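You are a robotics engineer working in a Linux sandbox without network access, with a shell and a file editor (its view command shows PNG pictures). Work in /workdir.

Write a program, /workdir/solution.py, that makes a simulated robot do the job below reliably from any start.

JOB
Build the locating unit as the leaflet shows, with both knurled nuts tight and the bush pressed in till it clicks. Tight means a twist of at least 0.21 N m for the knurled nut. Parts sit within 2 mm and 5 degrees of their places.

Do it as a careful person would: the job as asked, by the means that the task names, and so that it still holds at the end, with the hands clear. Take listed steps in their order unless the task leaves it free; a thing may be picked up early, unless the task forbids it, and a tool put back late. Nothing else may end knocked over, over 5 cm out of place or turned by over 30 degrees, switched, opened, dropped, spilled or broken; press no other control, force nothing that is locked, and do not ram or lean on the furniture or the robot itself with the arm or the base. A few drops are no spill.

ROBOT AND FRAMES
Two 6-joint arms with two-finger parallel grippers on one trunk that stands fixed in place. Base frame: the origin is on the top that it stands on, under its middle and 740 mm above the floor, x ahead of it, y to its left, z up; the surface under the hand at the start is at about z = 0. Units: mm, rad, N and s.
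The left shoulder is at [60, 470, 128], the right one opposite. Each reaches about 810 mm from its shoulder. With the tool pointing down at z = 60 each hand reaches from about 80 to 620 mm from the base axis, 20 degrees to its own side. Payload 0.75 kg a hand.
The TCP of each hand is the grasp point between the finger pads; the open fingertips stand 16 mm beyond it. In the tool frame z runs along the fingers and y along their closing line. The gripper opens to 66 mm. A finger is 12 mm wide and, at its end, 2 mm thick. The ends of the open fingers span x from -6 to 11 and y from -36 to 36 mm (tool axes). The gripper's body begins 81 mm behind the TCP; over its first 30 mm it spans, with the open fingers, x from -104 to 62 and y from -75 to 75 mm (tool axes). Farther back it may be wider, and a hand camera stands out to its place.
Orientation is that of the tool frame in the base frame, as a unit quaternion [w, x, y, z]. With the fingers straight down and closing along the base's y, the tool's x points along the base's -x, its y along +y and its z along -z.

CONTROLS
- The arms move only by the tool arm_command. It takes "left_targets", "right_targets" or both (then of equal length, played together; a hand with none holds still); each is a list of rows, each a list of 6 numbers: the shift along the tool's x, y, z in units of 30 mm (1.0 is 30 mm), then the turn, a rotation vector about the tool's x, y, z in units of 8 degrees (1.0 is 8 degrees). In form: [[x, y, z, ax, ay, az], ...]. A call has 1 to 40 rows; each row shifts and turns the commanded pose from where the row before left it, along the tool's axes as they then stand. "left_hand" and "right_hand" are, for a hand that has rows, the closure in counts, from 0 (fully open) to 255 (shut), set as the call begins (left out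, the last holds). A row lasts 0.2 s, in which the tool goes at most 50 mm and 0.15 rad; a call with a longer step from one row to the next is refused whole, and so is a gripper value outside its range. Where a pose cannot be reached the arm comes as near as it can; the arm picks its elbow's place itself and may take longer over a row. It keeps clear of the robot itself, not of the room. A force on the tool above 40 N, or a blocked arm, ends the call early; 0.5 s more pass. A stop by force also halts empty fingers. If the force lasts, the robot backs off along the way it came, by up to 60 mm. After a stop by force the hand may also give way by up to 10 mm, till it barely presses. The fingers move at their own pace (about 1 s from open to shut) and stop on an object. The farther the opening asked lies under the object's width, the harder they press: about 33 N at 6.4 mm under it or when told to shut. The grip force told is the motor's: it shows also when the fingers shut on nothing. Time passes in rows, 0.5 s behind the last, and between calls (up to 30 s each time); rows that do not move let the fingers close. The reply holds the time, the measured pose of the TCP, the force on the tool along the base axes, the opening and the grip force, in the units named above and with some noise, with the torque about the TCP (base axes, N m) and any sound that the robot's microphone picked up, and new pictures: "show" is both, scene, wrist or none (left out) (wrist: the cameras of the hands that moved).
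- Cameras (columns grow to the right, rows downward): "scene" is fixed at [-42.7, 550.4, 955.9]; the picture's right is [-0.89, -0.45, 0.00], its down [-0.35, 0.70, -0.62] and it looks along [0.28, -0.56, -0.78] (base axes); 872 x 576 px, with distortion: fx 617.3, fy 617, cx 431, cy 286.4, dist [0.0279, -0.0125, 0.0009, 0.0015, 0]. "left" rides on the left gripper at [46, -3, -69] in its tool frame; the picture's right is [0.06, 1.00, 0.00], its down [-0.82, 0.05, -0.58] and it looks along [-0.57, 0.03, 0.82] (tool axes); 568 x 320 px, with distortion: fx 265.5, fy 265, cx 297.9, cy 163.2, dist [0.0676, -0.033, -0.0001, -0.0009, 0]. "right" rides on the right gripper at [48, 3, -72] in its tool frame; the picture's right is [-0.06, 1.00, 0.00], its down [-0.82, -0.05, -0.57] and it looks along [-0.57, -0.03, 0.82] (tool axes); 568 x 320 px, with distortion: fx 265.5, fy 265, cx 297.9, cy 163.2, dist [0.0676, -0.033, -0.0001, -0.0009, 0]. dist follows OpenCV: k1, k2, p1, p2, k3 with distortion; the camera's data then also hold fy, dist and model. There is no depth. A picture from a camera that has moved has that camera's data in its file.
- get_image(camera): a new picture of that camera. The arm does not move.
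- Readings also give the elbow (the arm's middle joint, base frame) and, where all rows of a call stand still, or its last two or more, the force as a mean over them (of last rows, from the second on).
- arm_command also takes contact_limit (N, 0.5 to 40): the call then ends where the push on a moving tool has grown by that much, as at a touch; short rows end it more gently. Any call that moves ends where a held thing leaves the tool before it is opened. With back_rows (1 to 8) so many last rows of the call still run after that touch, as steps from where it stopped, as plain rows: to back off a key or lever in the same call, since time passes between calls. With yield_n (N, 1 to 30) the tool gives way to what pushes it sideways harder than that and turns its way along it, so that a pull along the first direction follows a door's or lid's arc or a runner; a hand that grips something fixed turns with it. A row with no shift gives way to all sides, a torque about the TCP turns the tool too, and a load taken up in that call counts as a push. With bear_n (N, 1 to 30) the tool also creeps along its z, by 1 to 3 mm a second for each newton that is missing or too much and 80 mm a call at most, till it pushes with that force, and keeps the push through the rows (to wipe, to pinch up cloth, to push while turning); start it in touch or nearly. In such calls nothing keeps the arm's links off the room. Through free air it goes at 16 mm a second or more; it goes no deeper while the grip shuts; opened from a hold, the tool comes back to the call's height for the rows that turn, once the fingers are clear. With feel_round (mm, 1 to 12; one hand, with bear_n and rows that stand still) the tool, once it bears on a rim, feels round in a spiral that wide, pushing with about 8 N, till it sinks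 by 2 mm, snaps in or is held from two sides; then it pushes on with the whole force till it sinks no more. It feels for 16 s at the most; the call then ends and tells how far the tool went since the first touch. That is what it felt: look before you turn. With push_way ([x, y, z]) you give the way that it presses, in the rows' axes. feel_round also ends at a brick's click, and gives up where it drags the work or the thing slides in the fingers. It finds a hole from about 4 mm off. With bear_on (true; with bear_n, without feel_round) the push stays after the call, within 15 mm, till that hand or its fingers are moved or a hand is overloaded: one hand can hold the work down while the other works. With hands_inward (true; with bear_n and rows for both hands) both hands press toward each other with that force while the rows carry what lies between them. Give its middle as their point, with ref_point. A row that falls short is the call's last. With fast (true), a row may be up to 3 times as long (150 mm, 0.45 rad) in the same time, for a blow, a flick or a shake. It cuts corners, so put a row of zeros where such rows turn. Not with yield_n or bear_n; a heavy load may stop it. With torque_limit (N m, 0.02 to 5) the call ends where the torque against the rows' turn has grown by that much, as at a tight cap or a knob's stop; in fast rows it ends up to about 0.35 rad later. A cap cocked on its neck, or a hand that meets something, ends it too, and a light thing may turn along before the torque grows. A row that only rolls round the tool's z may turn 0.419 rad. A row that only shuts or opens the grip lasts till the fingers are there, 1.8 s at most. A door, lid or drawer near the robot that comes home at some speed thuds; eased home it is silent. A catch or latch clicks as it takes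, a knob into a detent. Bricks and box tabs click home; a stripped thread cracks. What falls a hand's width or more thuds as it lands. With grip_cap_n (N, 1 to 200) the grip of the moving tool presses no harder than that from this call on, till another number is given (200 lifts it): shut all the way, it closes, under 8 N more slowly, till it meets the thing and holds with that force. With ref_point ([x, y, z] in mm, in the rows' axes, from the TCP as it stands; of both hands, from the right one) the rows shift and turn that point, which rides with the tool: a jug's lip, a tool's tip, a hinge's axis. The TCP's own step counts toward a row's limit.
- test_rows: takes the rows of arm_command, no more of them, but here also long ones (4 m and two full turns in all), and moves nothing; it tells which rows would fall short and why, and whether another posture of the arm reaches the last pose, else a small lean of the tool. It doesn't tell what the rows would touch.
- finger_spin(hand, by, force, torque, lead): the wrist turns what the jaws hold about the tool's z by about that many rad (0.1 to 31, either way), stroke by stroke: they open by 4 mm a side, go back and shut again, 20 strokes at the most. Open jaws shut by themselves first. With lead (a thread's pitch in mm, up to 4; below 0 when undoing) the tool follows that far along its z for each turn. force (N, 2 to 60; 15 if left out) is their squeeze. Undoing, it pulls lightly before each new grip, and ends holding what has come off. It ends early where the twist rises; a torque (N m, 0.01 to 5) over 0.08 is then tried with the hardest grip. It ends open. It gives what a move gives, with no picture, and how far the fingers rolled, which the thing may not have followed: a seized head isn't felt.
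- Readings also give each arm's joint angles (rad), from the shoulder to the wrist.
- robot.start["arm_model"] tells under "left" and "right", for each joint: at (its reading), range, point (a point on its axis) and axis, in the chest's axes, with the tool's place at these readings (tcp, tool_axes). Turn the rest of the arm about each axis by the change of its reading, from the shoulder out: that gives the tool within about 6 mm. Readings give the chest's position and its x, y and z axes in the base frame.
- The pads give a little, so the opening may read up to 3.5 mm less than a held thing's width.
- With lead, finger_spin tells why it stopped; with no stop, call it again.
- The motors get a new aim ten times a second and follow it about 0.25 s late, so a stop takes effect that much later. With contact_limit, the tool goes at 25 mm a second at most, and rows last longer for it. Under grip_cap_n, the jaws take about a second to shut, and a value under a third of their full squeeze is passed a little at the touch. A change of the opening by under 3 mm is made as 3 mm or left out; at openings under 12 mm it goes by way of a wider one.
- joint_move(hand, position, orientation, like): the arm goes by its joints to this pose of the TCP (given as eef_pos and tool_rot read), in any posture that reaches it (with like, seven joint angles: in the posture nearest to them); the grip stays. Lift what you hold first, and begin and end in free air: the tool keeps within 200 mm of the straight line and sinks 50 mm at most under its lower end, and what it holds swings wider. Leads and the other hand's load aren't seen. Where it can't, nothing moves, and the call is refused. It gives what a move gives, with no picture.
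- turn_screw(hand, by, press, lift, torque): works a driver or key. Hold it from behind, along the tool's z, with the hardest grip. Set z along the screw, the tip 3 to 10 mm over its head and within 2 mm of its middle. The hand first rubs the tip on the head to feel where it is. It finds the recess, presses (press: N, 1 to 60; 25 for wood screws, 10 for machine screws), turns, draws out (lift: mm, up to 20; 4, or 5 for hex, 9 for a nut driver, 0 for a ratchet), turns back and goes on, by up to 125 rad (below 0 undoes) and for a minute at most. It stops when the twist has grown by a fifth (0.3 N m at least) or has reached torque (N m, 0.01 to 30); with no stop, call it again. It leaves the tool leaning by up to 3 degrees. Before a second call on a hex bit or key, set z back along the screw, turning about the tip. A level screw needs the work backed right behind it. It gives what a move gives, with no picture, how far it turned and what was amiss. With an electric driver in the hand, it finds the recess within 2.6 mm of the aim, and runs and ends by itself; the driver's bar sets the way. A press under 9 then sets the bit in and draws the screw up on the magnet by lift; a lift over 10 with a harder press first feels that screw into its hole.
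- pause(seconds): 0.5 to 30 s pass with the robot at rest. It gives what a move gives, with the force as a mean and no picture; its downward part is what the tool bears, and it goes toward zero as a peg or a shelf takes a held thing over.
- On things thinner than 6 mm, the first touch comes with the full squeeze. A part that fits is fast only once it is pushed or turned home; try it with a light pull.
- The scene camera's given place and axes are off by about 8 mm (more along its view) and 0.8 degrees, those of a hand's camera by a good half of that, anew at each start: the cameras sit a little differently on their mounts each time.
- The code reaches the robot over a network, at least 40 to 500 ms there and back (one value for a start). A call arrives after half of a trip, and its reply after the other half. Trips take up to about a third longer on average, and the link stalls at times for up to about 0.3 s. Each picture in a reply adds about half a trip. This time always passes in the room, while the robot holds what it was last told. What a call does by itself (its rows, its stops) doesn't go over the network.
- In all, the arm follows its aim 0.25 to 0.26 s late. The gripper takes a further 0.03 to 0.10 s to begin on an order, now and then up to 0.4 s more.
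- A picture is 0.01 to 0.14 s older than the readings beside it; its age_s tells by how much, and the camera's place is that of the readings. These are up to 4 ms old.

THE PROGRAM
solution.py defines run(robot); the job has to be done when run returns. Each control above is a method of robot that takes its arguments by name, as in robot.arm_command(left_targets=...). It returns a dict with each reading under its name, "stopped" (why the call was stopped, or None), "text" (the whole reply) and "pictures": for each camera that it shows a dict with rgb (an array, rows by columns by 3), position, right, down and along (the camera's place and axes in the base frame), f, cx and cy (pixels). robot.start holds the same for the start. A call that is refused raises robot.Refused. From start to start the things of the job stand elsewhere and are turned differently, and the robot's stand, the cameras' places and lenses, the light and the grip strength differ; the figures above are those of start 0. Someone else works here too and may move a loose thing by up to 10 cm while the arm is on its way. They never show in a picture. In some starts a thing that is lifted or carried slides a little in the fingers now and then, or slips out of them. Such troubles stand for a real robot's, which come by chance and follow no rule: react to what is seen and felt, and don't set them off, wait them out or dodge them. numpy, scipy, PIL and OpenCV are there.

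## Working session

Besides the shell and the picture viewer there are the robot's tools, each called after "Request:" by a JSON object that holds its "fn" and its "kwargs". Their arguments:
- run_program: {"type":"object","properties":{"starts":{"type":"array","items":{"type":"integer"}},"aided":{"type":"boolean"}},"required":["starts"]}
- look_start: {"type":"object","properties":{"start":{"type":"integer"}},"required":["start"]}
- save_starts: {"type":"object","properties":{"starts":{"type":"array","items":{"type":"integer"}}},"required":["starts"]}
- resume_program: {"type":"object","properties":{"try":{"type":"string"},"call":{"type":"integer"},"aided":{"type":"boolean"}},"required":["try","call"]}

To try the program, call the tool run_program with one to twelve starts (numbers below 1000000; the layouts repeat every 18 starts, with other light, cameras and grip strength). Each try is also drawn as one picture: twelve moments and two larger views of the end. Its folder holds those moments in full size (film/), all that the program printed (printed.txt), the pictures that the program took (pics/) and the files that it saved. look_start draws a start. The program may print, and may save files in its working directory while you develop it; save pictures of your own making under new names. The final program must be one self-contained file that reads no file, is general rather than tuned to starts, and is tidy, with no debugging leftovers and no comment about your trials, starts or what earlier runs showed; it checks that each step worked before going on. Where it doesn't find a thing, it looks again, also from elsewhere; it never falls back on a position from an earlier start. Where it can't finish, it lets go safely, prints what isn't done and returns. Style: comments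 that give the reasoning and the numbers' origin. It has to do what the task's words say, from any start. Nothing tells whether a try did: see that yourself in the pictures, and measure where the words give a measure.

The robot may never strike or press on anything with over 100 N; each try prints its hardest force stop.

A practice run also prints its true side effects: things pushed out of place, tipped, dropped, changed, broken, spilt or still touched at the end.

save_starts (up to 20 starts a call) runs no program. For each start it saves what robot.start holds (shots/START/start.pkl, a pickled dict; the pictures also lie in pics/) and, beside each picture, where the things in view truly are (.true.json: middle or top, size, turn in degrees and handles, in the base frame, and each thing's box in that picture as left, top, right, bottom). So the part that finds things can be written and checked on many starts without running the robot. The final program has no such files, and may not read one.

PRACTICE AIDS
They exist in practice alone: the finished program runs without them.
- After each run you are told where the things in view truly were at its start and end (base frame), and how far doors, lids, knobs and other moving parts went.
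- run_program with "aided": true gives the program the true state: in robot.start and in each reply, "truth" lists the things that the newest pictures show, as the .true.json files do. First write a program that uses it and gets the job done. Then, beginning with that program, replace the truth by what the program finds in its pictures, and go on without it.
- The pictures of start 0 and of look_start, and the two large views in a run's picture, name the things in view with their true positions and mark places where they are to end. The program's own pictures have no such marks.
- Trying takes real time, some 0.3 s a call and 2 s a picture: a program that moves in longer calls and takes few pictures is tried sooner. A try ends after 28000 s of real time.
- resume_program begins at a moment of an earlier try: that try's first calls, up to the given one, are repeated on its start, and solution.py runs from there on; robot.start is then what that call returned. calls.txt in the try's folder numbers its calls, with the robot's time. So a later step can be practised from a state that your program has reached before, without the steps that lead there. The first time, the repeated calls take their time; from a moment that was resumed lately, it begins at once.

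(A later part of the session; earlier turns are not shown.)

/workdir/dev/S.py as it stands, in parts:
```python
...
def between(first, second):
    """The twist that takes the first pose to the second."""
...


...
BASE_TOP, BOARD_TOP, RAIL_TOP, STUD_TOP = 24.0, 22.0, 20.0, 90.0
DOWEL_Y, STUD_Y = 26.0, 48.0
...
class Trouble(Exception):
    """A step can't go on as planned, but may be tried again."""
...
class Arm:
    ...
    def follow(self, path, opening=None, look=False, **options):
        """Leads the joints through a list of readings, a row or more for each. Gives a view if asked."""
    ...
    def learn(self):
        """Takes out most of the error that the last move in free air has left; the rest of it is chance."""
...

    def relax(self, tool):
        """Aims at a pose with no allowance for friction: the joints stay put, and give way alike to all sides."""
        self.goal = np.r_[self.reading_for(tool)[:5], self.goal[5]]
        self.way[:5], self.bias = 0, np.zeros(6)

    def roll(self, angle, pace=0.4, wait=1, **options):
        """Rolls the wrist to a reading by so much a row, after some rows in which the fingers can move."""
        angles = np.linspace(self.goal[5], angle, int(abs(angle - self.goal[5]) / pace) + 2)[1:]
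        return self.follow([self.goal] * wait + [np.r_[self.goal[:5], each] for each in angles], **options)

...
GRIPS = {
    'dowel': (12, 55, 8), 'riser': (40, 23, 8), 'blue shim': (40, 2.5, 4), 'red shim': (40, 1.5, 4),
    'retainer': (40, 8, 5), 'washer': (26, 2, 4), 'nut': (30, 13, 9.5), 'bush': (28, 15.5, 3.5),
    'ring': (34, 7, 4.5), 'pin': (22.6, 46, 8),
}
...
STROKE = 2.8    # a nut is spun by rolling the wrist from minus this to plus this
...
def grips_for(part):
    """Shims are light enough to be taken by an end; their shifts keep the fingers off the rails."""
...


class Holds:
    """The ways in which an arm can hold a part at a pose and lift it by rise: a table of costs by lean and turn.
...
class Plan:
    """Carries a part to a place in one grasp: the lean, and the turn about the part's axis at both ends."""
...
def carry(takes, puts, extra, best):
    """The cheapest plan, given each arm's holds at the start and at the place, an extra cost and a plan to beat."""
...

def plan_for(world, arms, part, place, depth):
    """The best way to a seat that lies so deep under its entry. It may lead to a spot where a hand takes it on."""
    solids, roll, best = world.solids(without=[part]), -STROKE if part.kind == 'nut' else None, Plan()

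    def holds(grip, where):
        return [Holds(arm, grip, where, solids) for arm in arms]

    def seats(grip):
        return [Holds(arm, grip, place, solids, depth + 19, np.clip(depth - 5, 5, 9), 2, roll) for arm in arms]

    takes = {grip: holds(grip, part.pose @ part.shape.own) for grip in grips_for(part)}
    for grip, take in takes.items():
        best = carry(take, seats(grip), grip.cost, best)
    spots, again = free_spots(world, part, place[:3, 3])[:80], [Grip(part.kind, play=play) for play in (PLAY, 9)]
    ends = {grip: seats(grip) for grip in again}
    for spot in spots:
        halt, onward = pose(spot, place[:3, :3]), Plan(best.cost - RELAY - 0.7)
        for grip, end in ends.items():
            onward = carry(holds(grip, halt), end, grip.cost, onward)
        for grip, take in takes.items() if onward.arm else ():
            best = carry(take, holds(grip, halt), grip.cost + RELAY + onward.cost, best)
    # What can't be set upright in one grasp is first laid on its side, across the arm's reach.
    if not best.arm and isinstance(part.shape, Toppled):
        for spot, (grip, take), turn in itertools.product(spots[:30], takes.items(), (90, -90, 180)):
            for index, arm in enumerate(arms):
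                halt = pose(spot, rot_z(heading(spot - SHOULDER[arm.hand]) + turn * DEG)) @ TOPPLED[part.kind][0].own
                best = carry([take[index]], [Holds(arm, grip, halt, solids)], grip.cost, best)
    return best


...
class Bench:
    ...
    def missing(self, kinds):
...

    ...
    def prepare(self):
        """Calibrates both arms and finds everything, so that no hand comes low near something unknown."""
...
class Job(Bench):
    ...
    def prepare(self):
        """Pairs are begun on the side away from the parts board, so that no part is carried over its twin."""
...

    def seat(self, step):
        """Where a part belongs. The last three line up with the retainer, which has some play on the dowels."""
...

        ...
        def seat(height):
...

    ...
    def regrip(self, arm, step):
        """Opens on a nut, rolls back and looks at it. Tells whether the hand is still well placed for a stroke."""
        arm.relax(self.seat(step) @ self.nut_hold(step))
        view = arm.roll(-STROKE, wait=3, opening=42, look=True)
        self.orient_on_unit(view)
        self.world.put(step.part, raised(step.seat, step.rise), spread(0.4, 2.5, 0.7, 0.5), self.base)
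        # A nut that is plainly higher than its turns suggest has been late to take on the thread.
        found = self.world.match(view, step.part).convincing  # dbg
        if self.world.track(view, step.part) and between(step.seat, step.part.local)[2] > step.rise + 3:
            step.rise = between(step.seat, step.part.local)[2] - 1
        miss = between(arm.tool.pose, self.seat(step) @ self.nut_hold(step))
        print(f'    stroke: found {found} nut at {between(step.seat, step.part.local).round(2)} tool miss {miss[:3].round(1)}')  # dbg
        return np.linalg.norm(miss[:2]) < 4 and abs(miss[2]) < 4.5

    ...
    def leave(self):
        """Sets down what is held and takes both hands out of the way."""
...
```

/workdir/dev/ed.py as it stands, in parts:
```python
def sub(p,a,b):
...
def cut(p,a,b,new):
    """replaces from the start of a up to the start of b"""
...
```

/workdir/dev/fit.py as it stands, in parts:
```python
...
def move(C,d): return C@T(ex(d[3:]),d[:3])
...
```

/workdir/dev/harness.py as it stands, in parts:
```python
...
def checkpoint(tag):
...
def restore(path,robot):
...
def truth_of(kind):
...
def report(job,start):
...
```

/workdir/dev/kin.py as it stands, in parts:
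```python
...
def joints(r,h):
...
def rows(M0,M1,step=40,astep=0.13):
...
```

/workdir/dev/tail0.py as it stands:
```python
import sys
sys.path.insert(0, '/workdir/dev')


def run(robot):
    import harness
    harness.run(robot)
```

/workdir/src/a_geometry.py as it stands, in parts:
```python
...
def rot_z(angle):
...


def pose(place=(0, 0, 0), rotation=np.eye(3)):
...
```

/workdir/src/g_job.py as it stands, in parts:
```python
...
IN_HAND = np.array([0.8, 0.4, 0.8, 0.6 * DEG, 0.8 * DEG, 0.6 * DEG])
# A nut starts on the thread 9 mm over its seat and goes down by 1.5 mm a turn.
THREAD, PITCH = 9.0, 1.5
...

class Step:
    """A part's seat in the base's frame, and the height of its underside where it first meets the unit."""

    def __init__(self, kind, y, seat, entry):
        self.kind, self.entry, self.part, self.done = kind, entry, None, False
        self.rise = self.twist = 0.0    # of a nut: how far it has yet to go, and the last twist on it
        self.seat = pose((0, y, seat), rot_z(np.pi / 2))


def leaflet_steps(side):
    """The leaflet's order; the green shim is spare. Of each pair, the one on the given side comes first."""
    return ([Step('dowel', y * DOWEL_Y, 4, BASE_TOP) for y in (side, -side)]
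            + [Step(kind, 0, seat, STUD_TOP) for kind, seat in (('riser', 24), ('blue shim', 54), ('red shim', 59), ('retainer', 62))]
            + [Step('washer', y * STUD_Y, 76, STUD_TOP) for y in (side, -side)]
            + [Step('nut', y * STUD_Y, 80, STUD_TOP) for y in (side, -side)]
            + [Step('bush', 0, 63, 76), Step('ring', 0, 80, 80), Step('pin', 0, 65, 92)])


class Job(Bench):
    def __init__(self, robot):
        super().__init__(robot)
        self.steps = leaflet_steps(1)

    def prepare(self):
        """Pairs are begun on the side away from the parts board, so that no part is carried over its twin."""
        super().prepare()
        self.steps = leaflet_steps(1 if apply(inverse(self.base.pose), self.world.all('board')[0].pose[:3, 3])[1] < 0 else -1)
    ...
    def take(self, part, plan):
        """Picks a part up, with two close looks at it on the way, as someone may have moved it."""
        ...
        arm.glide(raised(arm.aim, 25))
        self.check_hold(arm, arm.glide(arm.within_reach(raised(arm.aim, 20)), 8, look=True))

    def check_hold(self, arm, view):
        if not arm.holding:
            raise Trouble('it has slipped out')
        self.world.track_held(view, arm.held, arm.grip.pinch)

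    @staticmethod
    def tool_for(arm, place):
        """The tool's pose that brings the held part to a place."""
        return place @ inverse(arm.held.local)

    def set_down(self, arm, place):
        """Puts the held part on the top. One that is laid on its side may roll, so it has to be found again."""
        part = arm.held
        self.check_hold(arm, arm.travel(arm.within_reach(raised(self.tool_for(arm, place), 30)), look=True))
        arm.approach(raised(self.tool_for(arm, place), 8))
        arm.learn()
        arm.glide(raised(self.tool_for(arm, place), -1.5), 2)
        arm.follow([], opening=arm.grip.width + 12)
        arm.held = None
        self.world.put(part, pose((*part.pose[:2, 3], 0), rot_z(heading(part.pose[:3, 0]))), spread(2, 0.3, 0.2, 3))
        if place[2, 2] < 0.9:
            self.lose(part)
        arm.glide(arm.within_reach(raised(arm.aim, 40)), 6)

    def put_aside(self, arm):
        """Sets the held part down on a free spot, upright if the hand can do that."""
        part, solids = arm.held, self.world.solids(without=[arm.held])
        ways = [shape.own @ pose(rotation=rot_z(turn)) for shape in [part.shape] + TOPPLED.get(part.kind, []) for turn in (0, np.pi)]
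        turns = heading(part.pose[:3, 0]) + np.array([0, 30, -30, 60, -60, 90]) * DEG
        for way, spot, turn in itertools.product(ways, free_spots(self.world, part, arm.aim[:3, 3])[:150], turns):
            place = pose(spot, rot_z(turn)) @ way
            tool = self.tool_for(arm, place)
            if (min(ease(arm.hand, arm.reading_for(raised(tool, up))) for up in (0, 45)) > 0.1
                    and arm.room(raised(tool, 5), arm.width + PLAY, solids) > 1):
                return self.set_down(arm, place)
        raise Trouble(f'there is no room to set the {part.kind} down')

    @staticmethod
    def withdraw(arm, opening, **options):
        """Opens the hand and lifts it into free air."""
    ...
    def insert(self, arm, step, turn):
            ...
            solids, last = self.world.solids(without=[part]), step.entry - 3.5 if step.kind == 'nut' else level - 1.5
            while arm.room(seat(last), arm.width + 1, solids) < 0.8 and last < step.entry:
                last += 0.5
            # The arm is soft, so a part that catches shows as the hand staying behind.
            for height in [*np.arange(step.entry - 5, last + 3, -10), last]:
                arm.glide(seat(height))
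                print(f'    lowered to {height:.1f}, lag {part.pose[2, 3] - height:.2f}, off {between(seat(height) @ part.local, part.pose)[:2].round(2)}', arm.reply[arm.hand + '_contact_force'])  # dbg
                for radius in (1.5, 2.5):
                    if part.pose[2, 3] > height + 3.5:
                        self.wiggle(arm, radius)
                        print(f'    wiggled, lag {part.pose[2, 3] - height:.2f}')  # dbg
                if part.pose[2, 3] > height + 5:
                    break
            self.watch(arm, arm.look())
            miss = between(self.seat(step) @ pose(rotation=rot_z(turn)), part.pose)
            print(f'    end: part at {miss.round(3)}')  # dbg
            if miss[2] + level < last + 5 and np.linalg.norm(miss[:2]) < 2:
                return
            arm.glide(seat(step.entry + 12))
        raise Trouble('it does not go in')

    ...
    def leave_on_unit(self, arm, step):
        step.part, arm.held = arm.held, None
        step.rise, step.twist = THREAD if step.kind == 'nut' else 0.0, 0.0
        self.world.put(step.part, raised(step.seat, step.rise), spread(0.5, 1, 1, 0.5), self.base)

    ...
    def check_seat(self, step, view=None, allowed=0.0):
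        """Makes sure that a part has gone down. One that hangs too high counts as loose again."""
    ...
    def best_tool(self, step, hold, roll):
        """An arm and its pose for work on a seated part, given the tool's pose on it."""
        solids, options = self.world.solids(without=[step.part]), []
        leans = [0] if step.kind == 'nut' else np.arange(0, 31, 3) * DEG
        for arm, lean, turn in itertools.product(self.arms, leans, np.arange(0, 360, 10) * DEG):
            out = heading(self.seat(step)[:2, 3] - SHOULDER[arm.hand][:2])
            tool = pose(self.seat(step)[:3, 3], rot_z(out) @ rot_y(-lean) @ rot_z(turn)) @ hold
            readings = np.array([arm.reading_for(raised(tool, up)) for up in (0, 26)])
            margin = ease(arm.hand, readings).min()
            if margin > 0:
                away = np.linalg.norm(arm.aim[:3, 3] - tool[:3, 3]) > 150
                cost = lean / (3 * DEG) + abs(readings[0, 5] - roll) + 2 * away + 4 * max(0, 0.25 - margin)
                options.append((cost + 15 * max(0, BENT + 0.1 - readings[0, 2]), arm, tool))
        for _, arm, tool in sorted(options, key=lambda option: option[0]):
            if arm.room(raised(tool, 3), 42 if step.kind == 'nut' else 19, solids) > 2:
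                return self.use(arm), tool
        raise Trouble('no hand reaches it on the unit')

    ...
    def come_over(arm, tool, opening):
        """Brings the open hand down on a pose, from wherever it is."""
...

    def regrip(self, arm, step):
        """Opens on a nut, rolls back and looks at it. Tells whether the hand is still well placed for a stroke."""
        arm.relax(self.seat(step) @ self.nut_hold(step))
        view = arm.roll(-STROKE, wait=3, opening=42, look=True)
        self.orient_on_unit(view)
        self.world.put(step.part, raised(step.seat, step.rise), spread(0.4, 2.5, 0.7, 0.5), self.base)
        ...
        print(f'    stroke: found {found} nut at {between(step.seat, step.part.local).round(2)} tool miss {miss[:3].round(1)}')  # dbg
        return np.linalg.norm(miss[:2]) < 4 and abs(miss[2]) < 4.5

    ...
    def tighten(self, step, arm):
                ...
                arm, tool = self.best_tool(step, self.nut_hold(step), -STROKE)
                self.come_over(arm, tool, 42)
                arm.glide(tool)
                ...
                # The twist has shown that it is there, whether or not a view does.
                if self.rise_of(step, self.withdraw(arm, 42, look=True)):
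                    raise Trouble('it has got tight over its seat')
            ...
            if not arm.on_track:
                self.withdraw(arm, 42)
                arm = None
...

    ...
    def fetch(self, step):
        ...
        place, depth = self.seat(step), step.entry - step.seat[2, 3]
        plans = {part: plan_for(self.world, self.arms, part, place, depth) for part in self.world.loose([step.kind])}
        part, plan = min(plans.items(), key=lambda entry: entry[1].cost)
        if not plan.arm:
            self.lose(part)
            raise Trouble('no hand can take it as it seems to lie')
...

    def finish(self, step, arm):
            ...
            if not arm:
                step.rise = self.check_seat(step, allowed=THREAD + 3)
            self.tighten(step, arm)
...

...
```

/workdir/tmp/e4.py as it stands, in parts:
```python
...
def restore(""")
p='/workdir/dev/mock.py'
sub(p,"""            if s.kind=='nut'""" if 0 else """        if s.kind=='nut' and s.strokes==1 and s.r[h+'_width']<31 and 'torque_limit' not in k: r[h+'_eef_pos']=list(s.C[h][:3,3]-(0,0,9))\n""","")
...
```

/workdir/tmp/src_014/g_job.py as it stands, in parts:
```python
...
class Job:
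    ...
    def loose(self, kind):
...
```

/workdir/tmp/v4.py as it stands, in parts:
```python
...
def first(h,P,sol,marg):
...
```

```bash
cd /workdir; export OMP_NUM_THREADS=1 OPENBLAS_NUM_THREADS=1; export PYTHONPATH=$PYTHONPATH:/workdir/dev; cat dev/ed.py; cat dev/mock.py; cat build.sh; cat > tmp/e1.py <<'E'
from ed import sub, cut
cut('g', "# A nut starts on the thread 9 mm", "class Step:", '''# A nut starts on the thread 9 mm over its seat and goes down by 1.5 mm a turn. By the count of its turns it meets the
# washer with 0.2 to 0.4 mm to go; LAST_TURN leaves a margin on that.
THREAD, PITCH, LAST_TURN = 9.0, 1.5, 1.1
# Twists as read, which is with some 0.06 N m of friction. Over SEATED the nut bears on its washer. It is turned to the
# higher of TIGHT; the lower, still well over the 0.21 N m asked, will do where the fingers slip first.
SEATED, TIGHT = 0.16, (0.33, 0.38)
# The fingers open this wide round a nut, so as not to turn it back, though the hand wanders by some mm as it rolls.
ROUND_NUT = 50


''')
cut('g', "class Step:", "def leaflet_steps", '''class Step:
    """A part's seat in the base's frame, and the heights of its underside where it first and last can catch."""

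    def __init__(self, kind, y, seat, entry, snag=None):
        self.kind, self.entry, self.part, self.done = kind, entry, None, False
        self.seat = pose((0, y, seat), rot_z(np.pi / 2))
        # A held part's height is known to some 3 mm; halfway down from its last snag it is surely past it.
        self.inside = seat + np.clip(((snag or entry) - seat) / 2, 3.5, 8)
        self.rise = 0.0    # of a nut: how far it has yet to go


''')
cut('g', "def leaflet_steps", "class Job(Bench)", '''def leaflet_steps(side):
    """The leaflet's order; the green shim is spare. Of each pair, the one on the given side comes first."""
    plates = (('riser', 24), ('blue shim', 54), ('red shim', 59), ('retainer', 62))
    return ([Step('dowel', y * DOWEL_Y, 4, BASE_TOP) for y in (side, -side)]
            + [Step(kind, 0, seat, STUD_TOP, 69) for kind, seat in plates]
            + [Step('washer', y * STUD_Y, 76, STUD_TOP) for y in (side, -side)]
            + [Step('nut', y * STUD_Y, 80, STUD_TOP) for y in (side, -side)]
            + [Step('bush', 0, 63, 76), Step('ring', 0, 80, 80), Step('pin', 0, 65, 92, 80)])


''')
sub('g', "if part.pose[2, 3] > height + 3.5:", "if part.pose[2, 3] > max(height + 3.5, step.inside):")
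sub('g', "if part.pose[2, 3] > height + 5:", "if part.pose[2, 3] > max(height + 5, step.inside):")
sub('g', "            if miss[2] + level < last + 5 and np.linalg.norm(miss[:2]) < 2:\n", "            # Nothing guides the ring; any other part that is this low is on its stud or in its hole.\n            if miss[2] + level < max(last + 5, step.inside) and np.linalg.norm(miss[:2]) < (1.5 if step.kind == 'ring' else 3.5):\n")
sub('g', "step.rise, step.twist = THREAD if step.kind == 'nut' else 0.0, 0.0", "step.rise = THREAD if step.kind == 'nut' else 0.0")
sub('g', "42 if step.kind == 'nut' else 19", "ROUND_NUT if step.kind == 'nut' else 19")
cut('g', "    @staticmethod\n    def spin(", "    def regrip(", '''    @staticmethod
    def spin(arm, step):
        """One stroke on a nut, with the full grip, as it works its way out of a light one. Tells whether it is tight."""
        start, free = arm.joints.reading[5], (step.rise - LAST_TURN) * 2 * np.pi / PITCH
        if free > 0.3:
            with suppress(Trouble):
                arm.roll(min(start + free, STROKE), wait=2, opening=0, torque_limit=0.15)
        else:
            arm.follow([], opening=0)
        # On the washer the twist grows by 1 N m a radian, and from about 0.4 N m on the fingers roll off the nut.
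        # A stop on torque comes too late for that, so the twist is read after each small turn.
        twists, bearing = [0, arm.twist], 0
        while arm.goal[5] < STROKE + (0.1 if bearing else -0.01) and bearing < 7 and np.mean(twists[-2:]) < TIGHT[1]:
            if arm.width < GRIPS['nut'][0] - 3.5:
                break
            arm.roll(arm.goal[5] + (0.05 if bearing or twists[-1] > SEATED else 0.14), wait=0)
            twists.append(arm.twist)
            bearing += bearing > 0 or np.mean(twists[-2:]) > SEATED + 0.06
            print(f'    twist {arm.twist:.2f} q6 {arm.joints.reading[5]:.3f} w {arm.width}')  # dbg
        step.rise = max(step.rise - (arm.joints.reading[5] - start) * PITCH / (2 * np.pi), 0)
        print(f'    spun: twist {arm.twist:.2f} q6 {arm.joints.reading[5]:.2f} w {arm.width} rise {step.rise:.2f}')  # dbg
        if arm.width < GRIPS['nut'][0] - 6:
            raise Trouble('the fingers have lost it')
        return np.convolve(twists, (0.5, 0.5)).max() > TIGHT[0]

''')
sub('g', "view = arm.roll(-STROKE, wait=3, opening=42, look=True)\n", "view = arm.roll(-STROKE, wait=3, opening=ROUND_NUT, look=True)\n        arm.learn()\n")
sub('g', "self.come_over(arm, tool, 42)", "self.come_over(arm, tool, ROUND_NUT)")
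sub('g', "self.withdraw(arm, 42, look=True)", "self.withdraw(arm, ROUND_NUT, look=True)")
sub('g', "self.withdraw(arm, 42)", "self.withdraw(arm, ROUND_NUT)")
sub('g', "return np.linalg.norm(miss[:2]) < 4 and abs(miss[2]) < 4.5", "return np.linalg.norm(miss[:2]) < 5 and abs(miss[2]) < 4.5")
sub('g', "step.rise = self.check_seat(step, allowed=THREAD + 3)", "step.rise = max(self.check_seat(step, allowed=THREAD + 3) - 2, 0)")
sub('e', "self.way[:5], self.bias = 0, np.zeros(6)\n\n    def roll", "self.way[:5] = 0\n\n    def roll")
sub('e', "def roll(self, angle, pace=0.4, wait=1, **options):\n        \"\"\"Rolls the wrist to a reading by so much a row, after some rows in which the fingers can move.\"\"\"\n        angles = np.linspace(self.goal[5], angle, int(abs(angle - self.goal[5]) / pace) + 2)[1:]",
 "def roll(self, angle, wait, **options):\n        \"\"\"Rolls the wrist to a reading, after some rows in which the fingers can move.\"\"\"\n        angles = np.linspace(self.goal[5], angle, int(abs(angle - self.goal[5]) / 0.4) + 2)[1:]")
cut('f', "def plan_for(", "    for grip, take in takes.items():\n        best = carry(take, seats", '''def plan_for(world, arms, part, place, depth, least_room):
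    """The best way to a seat that lies so deep under its entry. It may lead to a spot where a hand takes it on."""
    solids, roll, best = world.solids(without=[part]), -STROKE if part.kind == 'nut' else None, Plan()

    def holds(grip, where, **options):
        return [Holds(arm, grip, where, solids, **options) for arm in arms]

    def seats(grip):
        return holds(grip, place, rise=depth + 19, clear=np.clip(depth - 5, 5, 9), least_room=2, roll=roll)

    takes = {grip: holds(grip, part.pose @ part.shape.own, least_room=least_room) for grip in grips_for(part)}
    if not any(take.best(index)[0] < np.inf for each in takes.values() for take in each for index in np.argsort(take.bounds)):
        return best
''')
sub('g', '''        plans = {part: plan_for(self.world, self.arms, part, place, depth) for part in self.world.loose([step.kind])}
        part, plan = min(plans.items(), key=lambda entry: entry[1].cost)
        if not plan.arm:
''', '''        # Where a dropped part leaves the fingers no room, they may graze what is beside it; the arm is soft.
        for least_room in (3, 0, -3):
            plans = {part: plan_for(self.world, self.arms, part, place, depth, least_room) for part in self.world.loose([step.kind])}
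            part, plan = min(plans.items(), key=lambda entry: entry[1].cost)
            if plan.arm:
                break
        else:
''')
E
python tmp/e1.py && ./build.sh dev && grep -n "twist" src/g_job.py | head -20
```

```text
def sub(p,a,b):
    import glob
    p=glob.glob(f'/workdir/src/{p}_*.py')[0] if len(p)==1 else p
    s=open(p).read(); assert s.count(a)>=1,('MISSING',p,a[:70]); open(p,'w').write(s.replace(a,b))
def cut(p,a,b,new):
    """replaces from the start of a up to the start of b"""
    import glob
    p=glob.glob(f'/workdir/src/{p}_*.py')[0]; s=open(p).read(); i=s.index(a); j=s.index(b,i+1) if b else len(s); open(p,'w').write(s[:i]+new+s[j:])
"""dry run of the job logic with a perfect arm and stubbed vision: mock.py [-v] layouts..."""
import sys,time,types,traceback; sys.path.insert(0,'/workdir/dev')
import S; from dbg import *
from scipy.spatial.transform import Rotation as Rot
BASE={0:(339,-50),1:(357,94),2:(293,126),3:(300,-60),4:(255,37),5:(286,110),6:(322,61),7:(320,-20),8:(350,-50),9:(185,111),10:(240,35),11:(289,39),12:(327,29),13:(340,-51),14:(254,63),15:(338,44),16:(296,92),17:(343,66)}
V='-v' in sys.argv
class Robot:
    Refused=type('Refused',(Exception,),{})
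    def __init__(s,i):
        s.start=pickle.load(open(f'/workdir/shots/{i}/start.pkl','rb')); s.r={k:v for k,v in s.start.items() if k not in('pictures',)}; s.t=0; s.strokes=0; s.low=1e9; s.tests=0; s.calls=0
        s.C={h:S.pose(s.r[h+'_eef_pos'],S.quaternion_matrix(s.r[h+'_tool_rot'])) for h in S.HANDS}
    def reply(s,h):
        C=s.C[h]; s.calls+=1; s.r[h+'_eef_pos']=list(C[:3,3]); s.r[h+'_tool_rot']=list(np.roll(Rot.from_matrix(C[:3,:3]).as_quat(),1))
        return dict(s.r,stopped=None,text='',pictures={},time_s=s.t)
    def test_rows(s,**k):
        h='left' if 'left_targets' in k else 'right'; C=s.C[h]; s.tests+=1
        for row in k[h+'_targets']: C=S.moved(C,np.array(row)*S.ROW)
        sol=S.Solids([S.cylinder(95,0,130,*S.SHOULDER[h][:2])]); G=S.gripper_points(66)
        return dict(text='would fall short' if (sol.distance(S.apply(C,G[:,:3]))-G[:,3]).min()<0 else 'ok')
    def joint_move(s,hand,position,orientation,like): s.t+=1; return s.reply(hand)
    def arm_command(s,**k):
        h='left' if 'left_targets' in k else 'right'; arm=s.job.arms[h=='right']; W=s.job.world; heard=None
        if h+'_hand' in k:
            s.r[h+'_width']=66.4*(1-k[h+'_hand']/255)
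            if k[h+'_hand']==255:
                near=min((t for t in W.things if t.kind in S.GRIPS),key=lambda t:np.linalg.norm(S.apply(t.pose,(0,0,S.GRIPS[t.kind][1]))-S.apply(s.C[h],(0,0,10))))
                s.r[h+'_width']=S.GRIPS[near.kind][0]-.8
        for row in k[h+'_targets']:
            assert np.linalg.norm(row[:3])*30<50 and (np.linalg.norm(row[3:])*8*S.DEG<.15 or np.abs(row[:5]).max()<1e-4),row
            s.C[h]=S.moved(s.C[h],np.array(row)*np.repeat([30,8*S.DEG],3)); s.t+=.2
            q=S.joints_for(h,s.C[h]); e=S.ease(h,q)
            if e<-.03: s.bad.add((s.kind,h,'ease %.2f'%e,tuple(q.round(1).tolist())))
        s.t+=.8; tw=0
        if 'torque_limit' in k: s.strokes+=1
        if s.strokes>=7:
            tw=.5
            if k.get(h+'_hand',255)<255: s.strokes=0
        s.r[h+'_wrist_torque']=list(-tw*s.C[h][:3,2]); r=s.reply(h)
        if s.kind=='bush' and abs(s.r[h+'_width']-19.5)<1 and s.C[h][2,3]<80: r['heard']='snap'
        return r
def dry(i):
    R=Robot(i); R.bad=set(); job=R.job=S.Job(R); W=job.world; T=truths(i); R.kind='prepare'; W.bare[(S.GRID[...,0]>0)&(S.GRID[...,0]<600)]=True
    def put(k,x,y,z,yaw): return W.put(S.Thing(k),S.pose((x,y,z),S.rot_z(yaw*S.DEG)),S.spread(1,1,.1,.1))
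    put('base',*BASE[i],0,0); t=T.get('leaflet',[dict(centre=(650,-25),yaw=-90)])[0]; put('leaflet',t['centre'][0]-18,t['centre'][1],0,t['yaw']+90)
    for k in S.WANTED:
        if k not in('base','leaflet'):
            for t in T.get(NAMES.get(k,k),[]):
                th=put(k,*t['centre'][:2],t['foot_top_z'][0],t['yaw'])
                if 'shim' in k: W.put(S.Thing('rails'),S.raised(th.pose,-20),np.zeros(6))
    miss=job.missing(S.WANTED)
    for k in miss:
        while job.missing([k]): W.put(S.Thing(k),S.pose((W.all('red shim')[0].pose[:3,3]+W.all('blue shim')[0].pose[:3,3])/2,W.all('red shim')[0].pose[:3,:3]),S.spread(1,1,.1,.1))
    for t in W.things: t.credit=3
    job.prepare(); out=[]
    for step in job.steps:
        R.kind=step.kind; t0=time.process_time(); lines.clear()
        try: job.do(step)
        except S.Stuck as e: out.append(f'FAILED {e} {lines[-1:]}'); step.done=True; step.part=step.part or W.loose([step.kind])[0]; continue
        out.append(step.kind[:3]+':'+'>'.join(l.split(': ')[1][0].upper()+l.split('lean ')[1].split(',')[0]+'/'+l.split('cost ')[1][:3]+('' if 'shift 0' in l else 's'+l.split('shift ')[1][:3]) if 'lean' in l else '!'+l for l in lines if not l.startswith('   '))+('(%.0fs)'%(time.process_time()-t0))*(time.process_time()-t0>6))
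    R.kind='end'
    job.leave()
    print(i,'%.0fs %d calls %d tests'%(R.t,R.calls,R.tests),miss or '',' '.join(out),list(R.bad)[:3])
lines=[]
def pr(*a):
    lines.append(' '.join(map(str,a)))
    if V: print(*a)
S.print=pr
S.Arm._friction=lambda s,q:(np.zeros(6),np.zeros(6))
S.Arm._view=lambda s,r:types.SimpleNamespace(camera=s.camera,**{'with_fingers':lambda:None})
S.Arm.find_fingers=lambda s,v:None
S.World.track=lambda s,*a,**k:True
S.World.track_held=lambda s,*a,**k:True
S.World.review=lambda s,v:None
S.World.note_bare_top=lambda s,v:None
S.World.match=lambda s,v,t,shape=None:types.SimpleNamespace(convincing=True,merit=1,quality=1,rims=1,seen=1,colour=1,pose=S.inverse(v.camera.pose)@t.pose)
if __name__=='__main__':
    for i in [int(a) for a in sys.argv[1:] if a!='-v'] or range(18):
        try: dry(i)
        except Exception: print(i,traceback.format_exc())
#!/bin/bash
# build.sh: joins src/*.py into dev/S.py and (without the "# dbg" lines) solution.py; "build.sh dev" puts the dev harness into solution.py instead
cd /workdir; cat src/[a-z]_*.py > dev/S.py
grep -v '# dbg$' dev/S.py > dev/clean.py
if [ -n "$1" ]; then cp dev/tail0.py solution.py; else cp dev/clean.py solution.py; fi
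python -c "import ast;ast.parse(open('dev/S.py').read());ast.parse(open('dev/clean.py').read())"
411:        # On the washer the twist grows by 1 N m a radian, and from about 0.4 N m on the fingers roll off the nut.
412:        # A stop on torque comes too late for that, so the twist is read after each small turn.
413:        twists, bearing = [0, arm.twist], 0
414:        while arm.goal[5] < STROKE + (0.1 if bearing else -0.01) and bearing < 7 and np.mean(twists[-2:]) < TIGHT[1]:
417:            arm.roll(arm.goal[5] + (0.05 if bearing or twists[-1] > SEATED else 0.14), wait=0)
418:            twists.append(arm.twist)
419:            bearing += bearing > 0 or np.mean(twists[-2:]) > SEATED + 0.06
420:            print(f'    twist {arm.twist:.2f} q6 {arm.joints.reading[5]:.3f} w {arm.width}')  # dbg
422:        print(f'    spun: twist {arm.twist:.2f} q6 {arm.joints.reading[5]:.2f} w {arm.width} rise {step.rise:.2f}')  # dbg
425:        return np.convolve(twists, (0.5, 0.5)).max() > TIGHT[0]
456:                # The twist has shown that it is there, whether or not a view does.
```

```bash
cd /workdir; export OMP_NUM_THREADS=1 OPENBLAS_NUM_THREADS=1; export PYTHONPATH=$PYTHONPATH:/workdir/dev; cat > tmp/e2.py <<'E'
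from ed import sub, cut
sub('g', "        step.rise = max(step.rise - (arm.joints.reading[5] - start) * PITCH / (2 * np.pi), 0)\n",
 "        turned = (arm.joints.reading[5] - start) / (2 * np.pi)\n        step.rise = 0 if max(twists) > SEATED + 0.06 else max(step.rise - turned * PITCH, 0)\n")
sub('g', "step.rise = between(step.seat, step.part.local)[2] - 1\n", "step.rise = between(step.seat, step.part.local)[2] - 2\n")
sub('/workdir/dev/mock.py', "if s.strokes>=7:\n            tw=.5\n            if k.get(h+'_hand',255)<255: s.strokes=0", "if s.strokes>=6 and len(k[h+'_targets'])==2: s.strokes+=.1\n        if s.strokes>7:\n            tw=.5\n            if k.get(h+'_hand',255)<255: s.strokes=0")
E
python tmp/e2.py; cat > dev/cfg.py <<'E'
import S, numpy as np, traceback
RESUME=None   # path of a checkpoint
UPTO=99
def DROPS(start): return 0.25 if start%18 in (0,4,7,8,12,13) else 0    # chance of a forced drop in a carry
def install(H):
    do=S.Job.do
    def _do(s,step):
        H.checkpoint(step.kind); do(s,step)
        t=min(H.truth_of(step.kind),key=lambda t:np.linalg.norm(np.array(t[0][:2])-step.part.pose[:2,3]),default=None)
        H.print('   TRUTH',step.kind,t,'seat',s.seat(step)[:3,3].round(1))
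    S.Job.do=_do
class Dropper:
    """opens the fingers at a random row of a carry"""
    def __init__(s,H,robot,p): s.H,s.r,s.p,s.rng=H,robot,p,np.random.default_rng(H.G['start']); s.start,s.Refused=robot.start,robot.Refused
    def __getattr__(s,n): return getattr(s.r,n)
    def __reduce__(s): return (type(None),())
    def arm_command(s,**k):
        h='left' if 'left_targets' in k else 'right'; job=s.H.G['job']; arm=job.arms[h=='right']; rows=k[h+'_targets']
        if arm.held and len(rows)>17 and k['show']=='wrist' and s.rng.random()<s.p:
            n=int(s.rng.integers(2,len(rows)-3)); s.r.arm_command(**{h+'_targets':rows[:n]},show='none')
            s.r.arm_command(**{h+'_targets':rows[n:n+2],h+'_hand':int(max(0,255*(1-(arm.width+7)/66.4)))},show='none')
            r=s.r.arm_command(**{h+'_targets':[[0]*6],h+'_hand':255},show='wrist')
            s.H.print('FORCED DROP',arm.held.kind,'row',n,'of',len(rows),'at',r[h+'_eef_pos'],s.H.truth_of(arm.held.kind))
            return dict(r,stopped='forced drop')
        return s.r.arm_command(**k)
def main(H,robot):
    if DROPS(H.G['start']): robot=Dropper(H,robot,DROPS(H.G['start']))
    job=H.restore(RESUME,robot) if RESUME else S.Job(robot)
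    try:
        if RESUME: H.G['n']=int(RESUME.split('/')[-1][:-4])
        else: job.prepare(); H.report(job,H.G['start']); H.print('prepared at %.0f s'%H.G['t'],job.missing(S.WANTED))
        for step in job.steps[:UPTO]:
            if not step.done: job.do(step)
        H.checkpoint('end'); H.print('ALL DONE at %.0f s'%H.G['t'])
    except (S.Trouble,S.Stuck) as e: H.print('STOPPED',e)
    job.leave()
E
./build.sh dev; cat dev/tail0.py; timeout 500 python dev/mock.py 0 11 | cut -c1-400
```

```text
import sys
sys.path.insert(0, '/workdir/dev')


def run(robot):
    import harness
    harness.run(robot)
0 745s 293 calls 0 tests  dow:R0/0.0 dow:R0/0.2 ris:R0/1.0 blu:L-15/1.5 red:L-15/1.5 ret:L-15/2.1 was:R0/1.2 was:R0/0.6 nut:R0/1.0 nut:R0/0.4 bus:R0/0.6 rin:R0/0.8 pin:R0/0.0 []
11 827s 310 calls 16 tests ['green shim'] dow:R-10/1.4 dow:R0/0.5 ris:L0/0.2 blu:L0/0.2 red:L-25/2.5 ret:L-15/2.8 was:R-20/3.1 was:R0/0.8 nut:R0/6.9>L0/1.2 nut:R0/0.5 bus:R-5/1.7 rin:L0/0.1 pin:R-10/1.3 []
```

```bash
cd /workdir; cp dev/S.py runs/017_S.py
```

```text
(no output)
```

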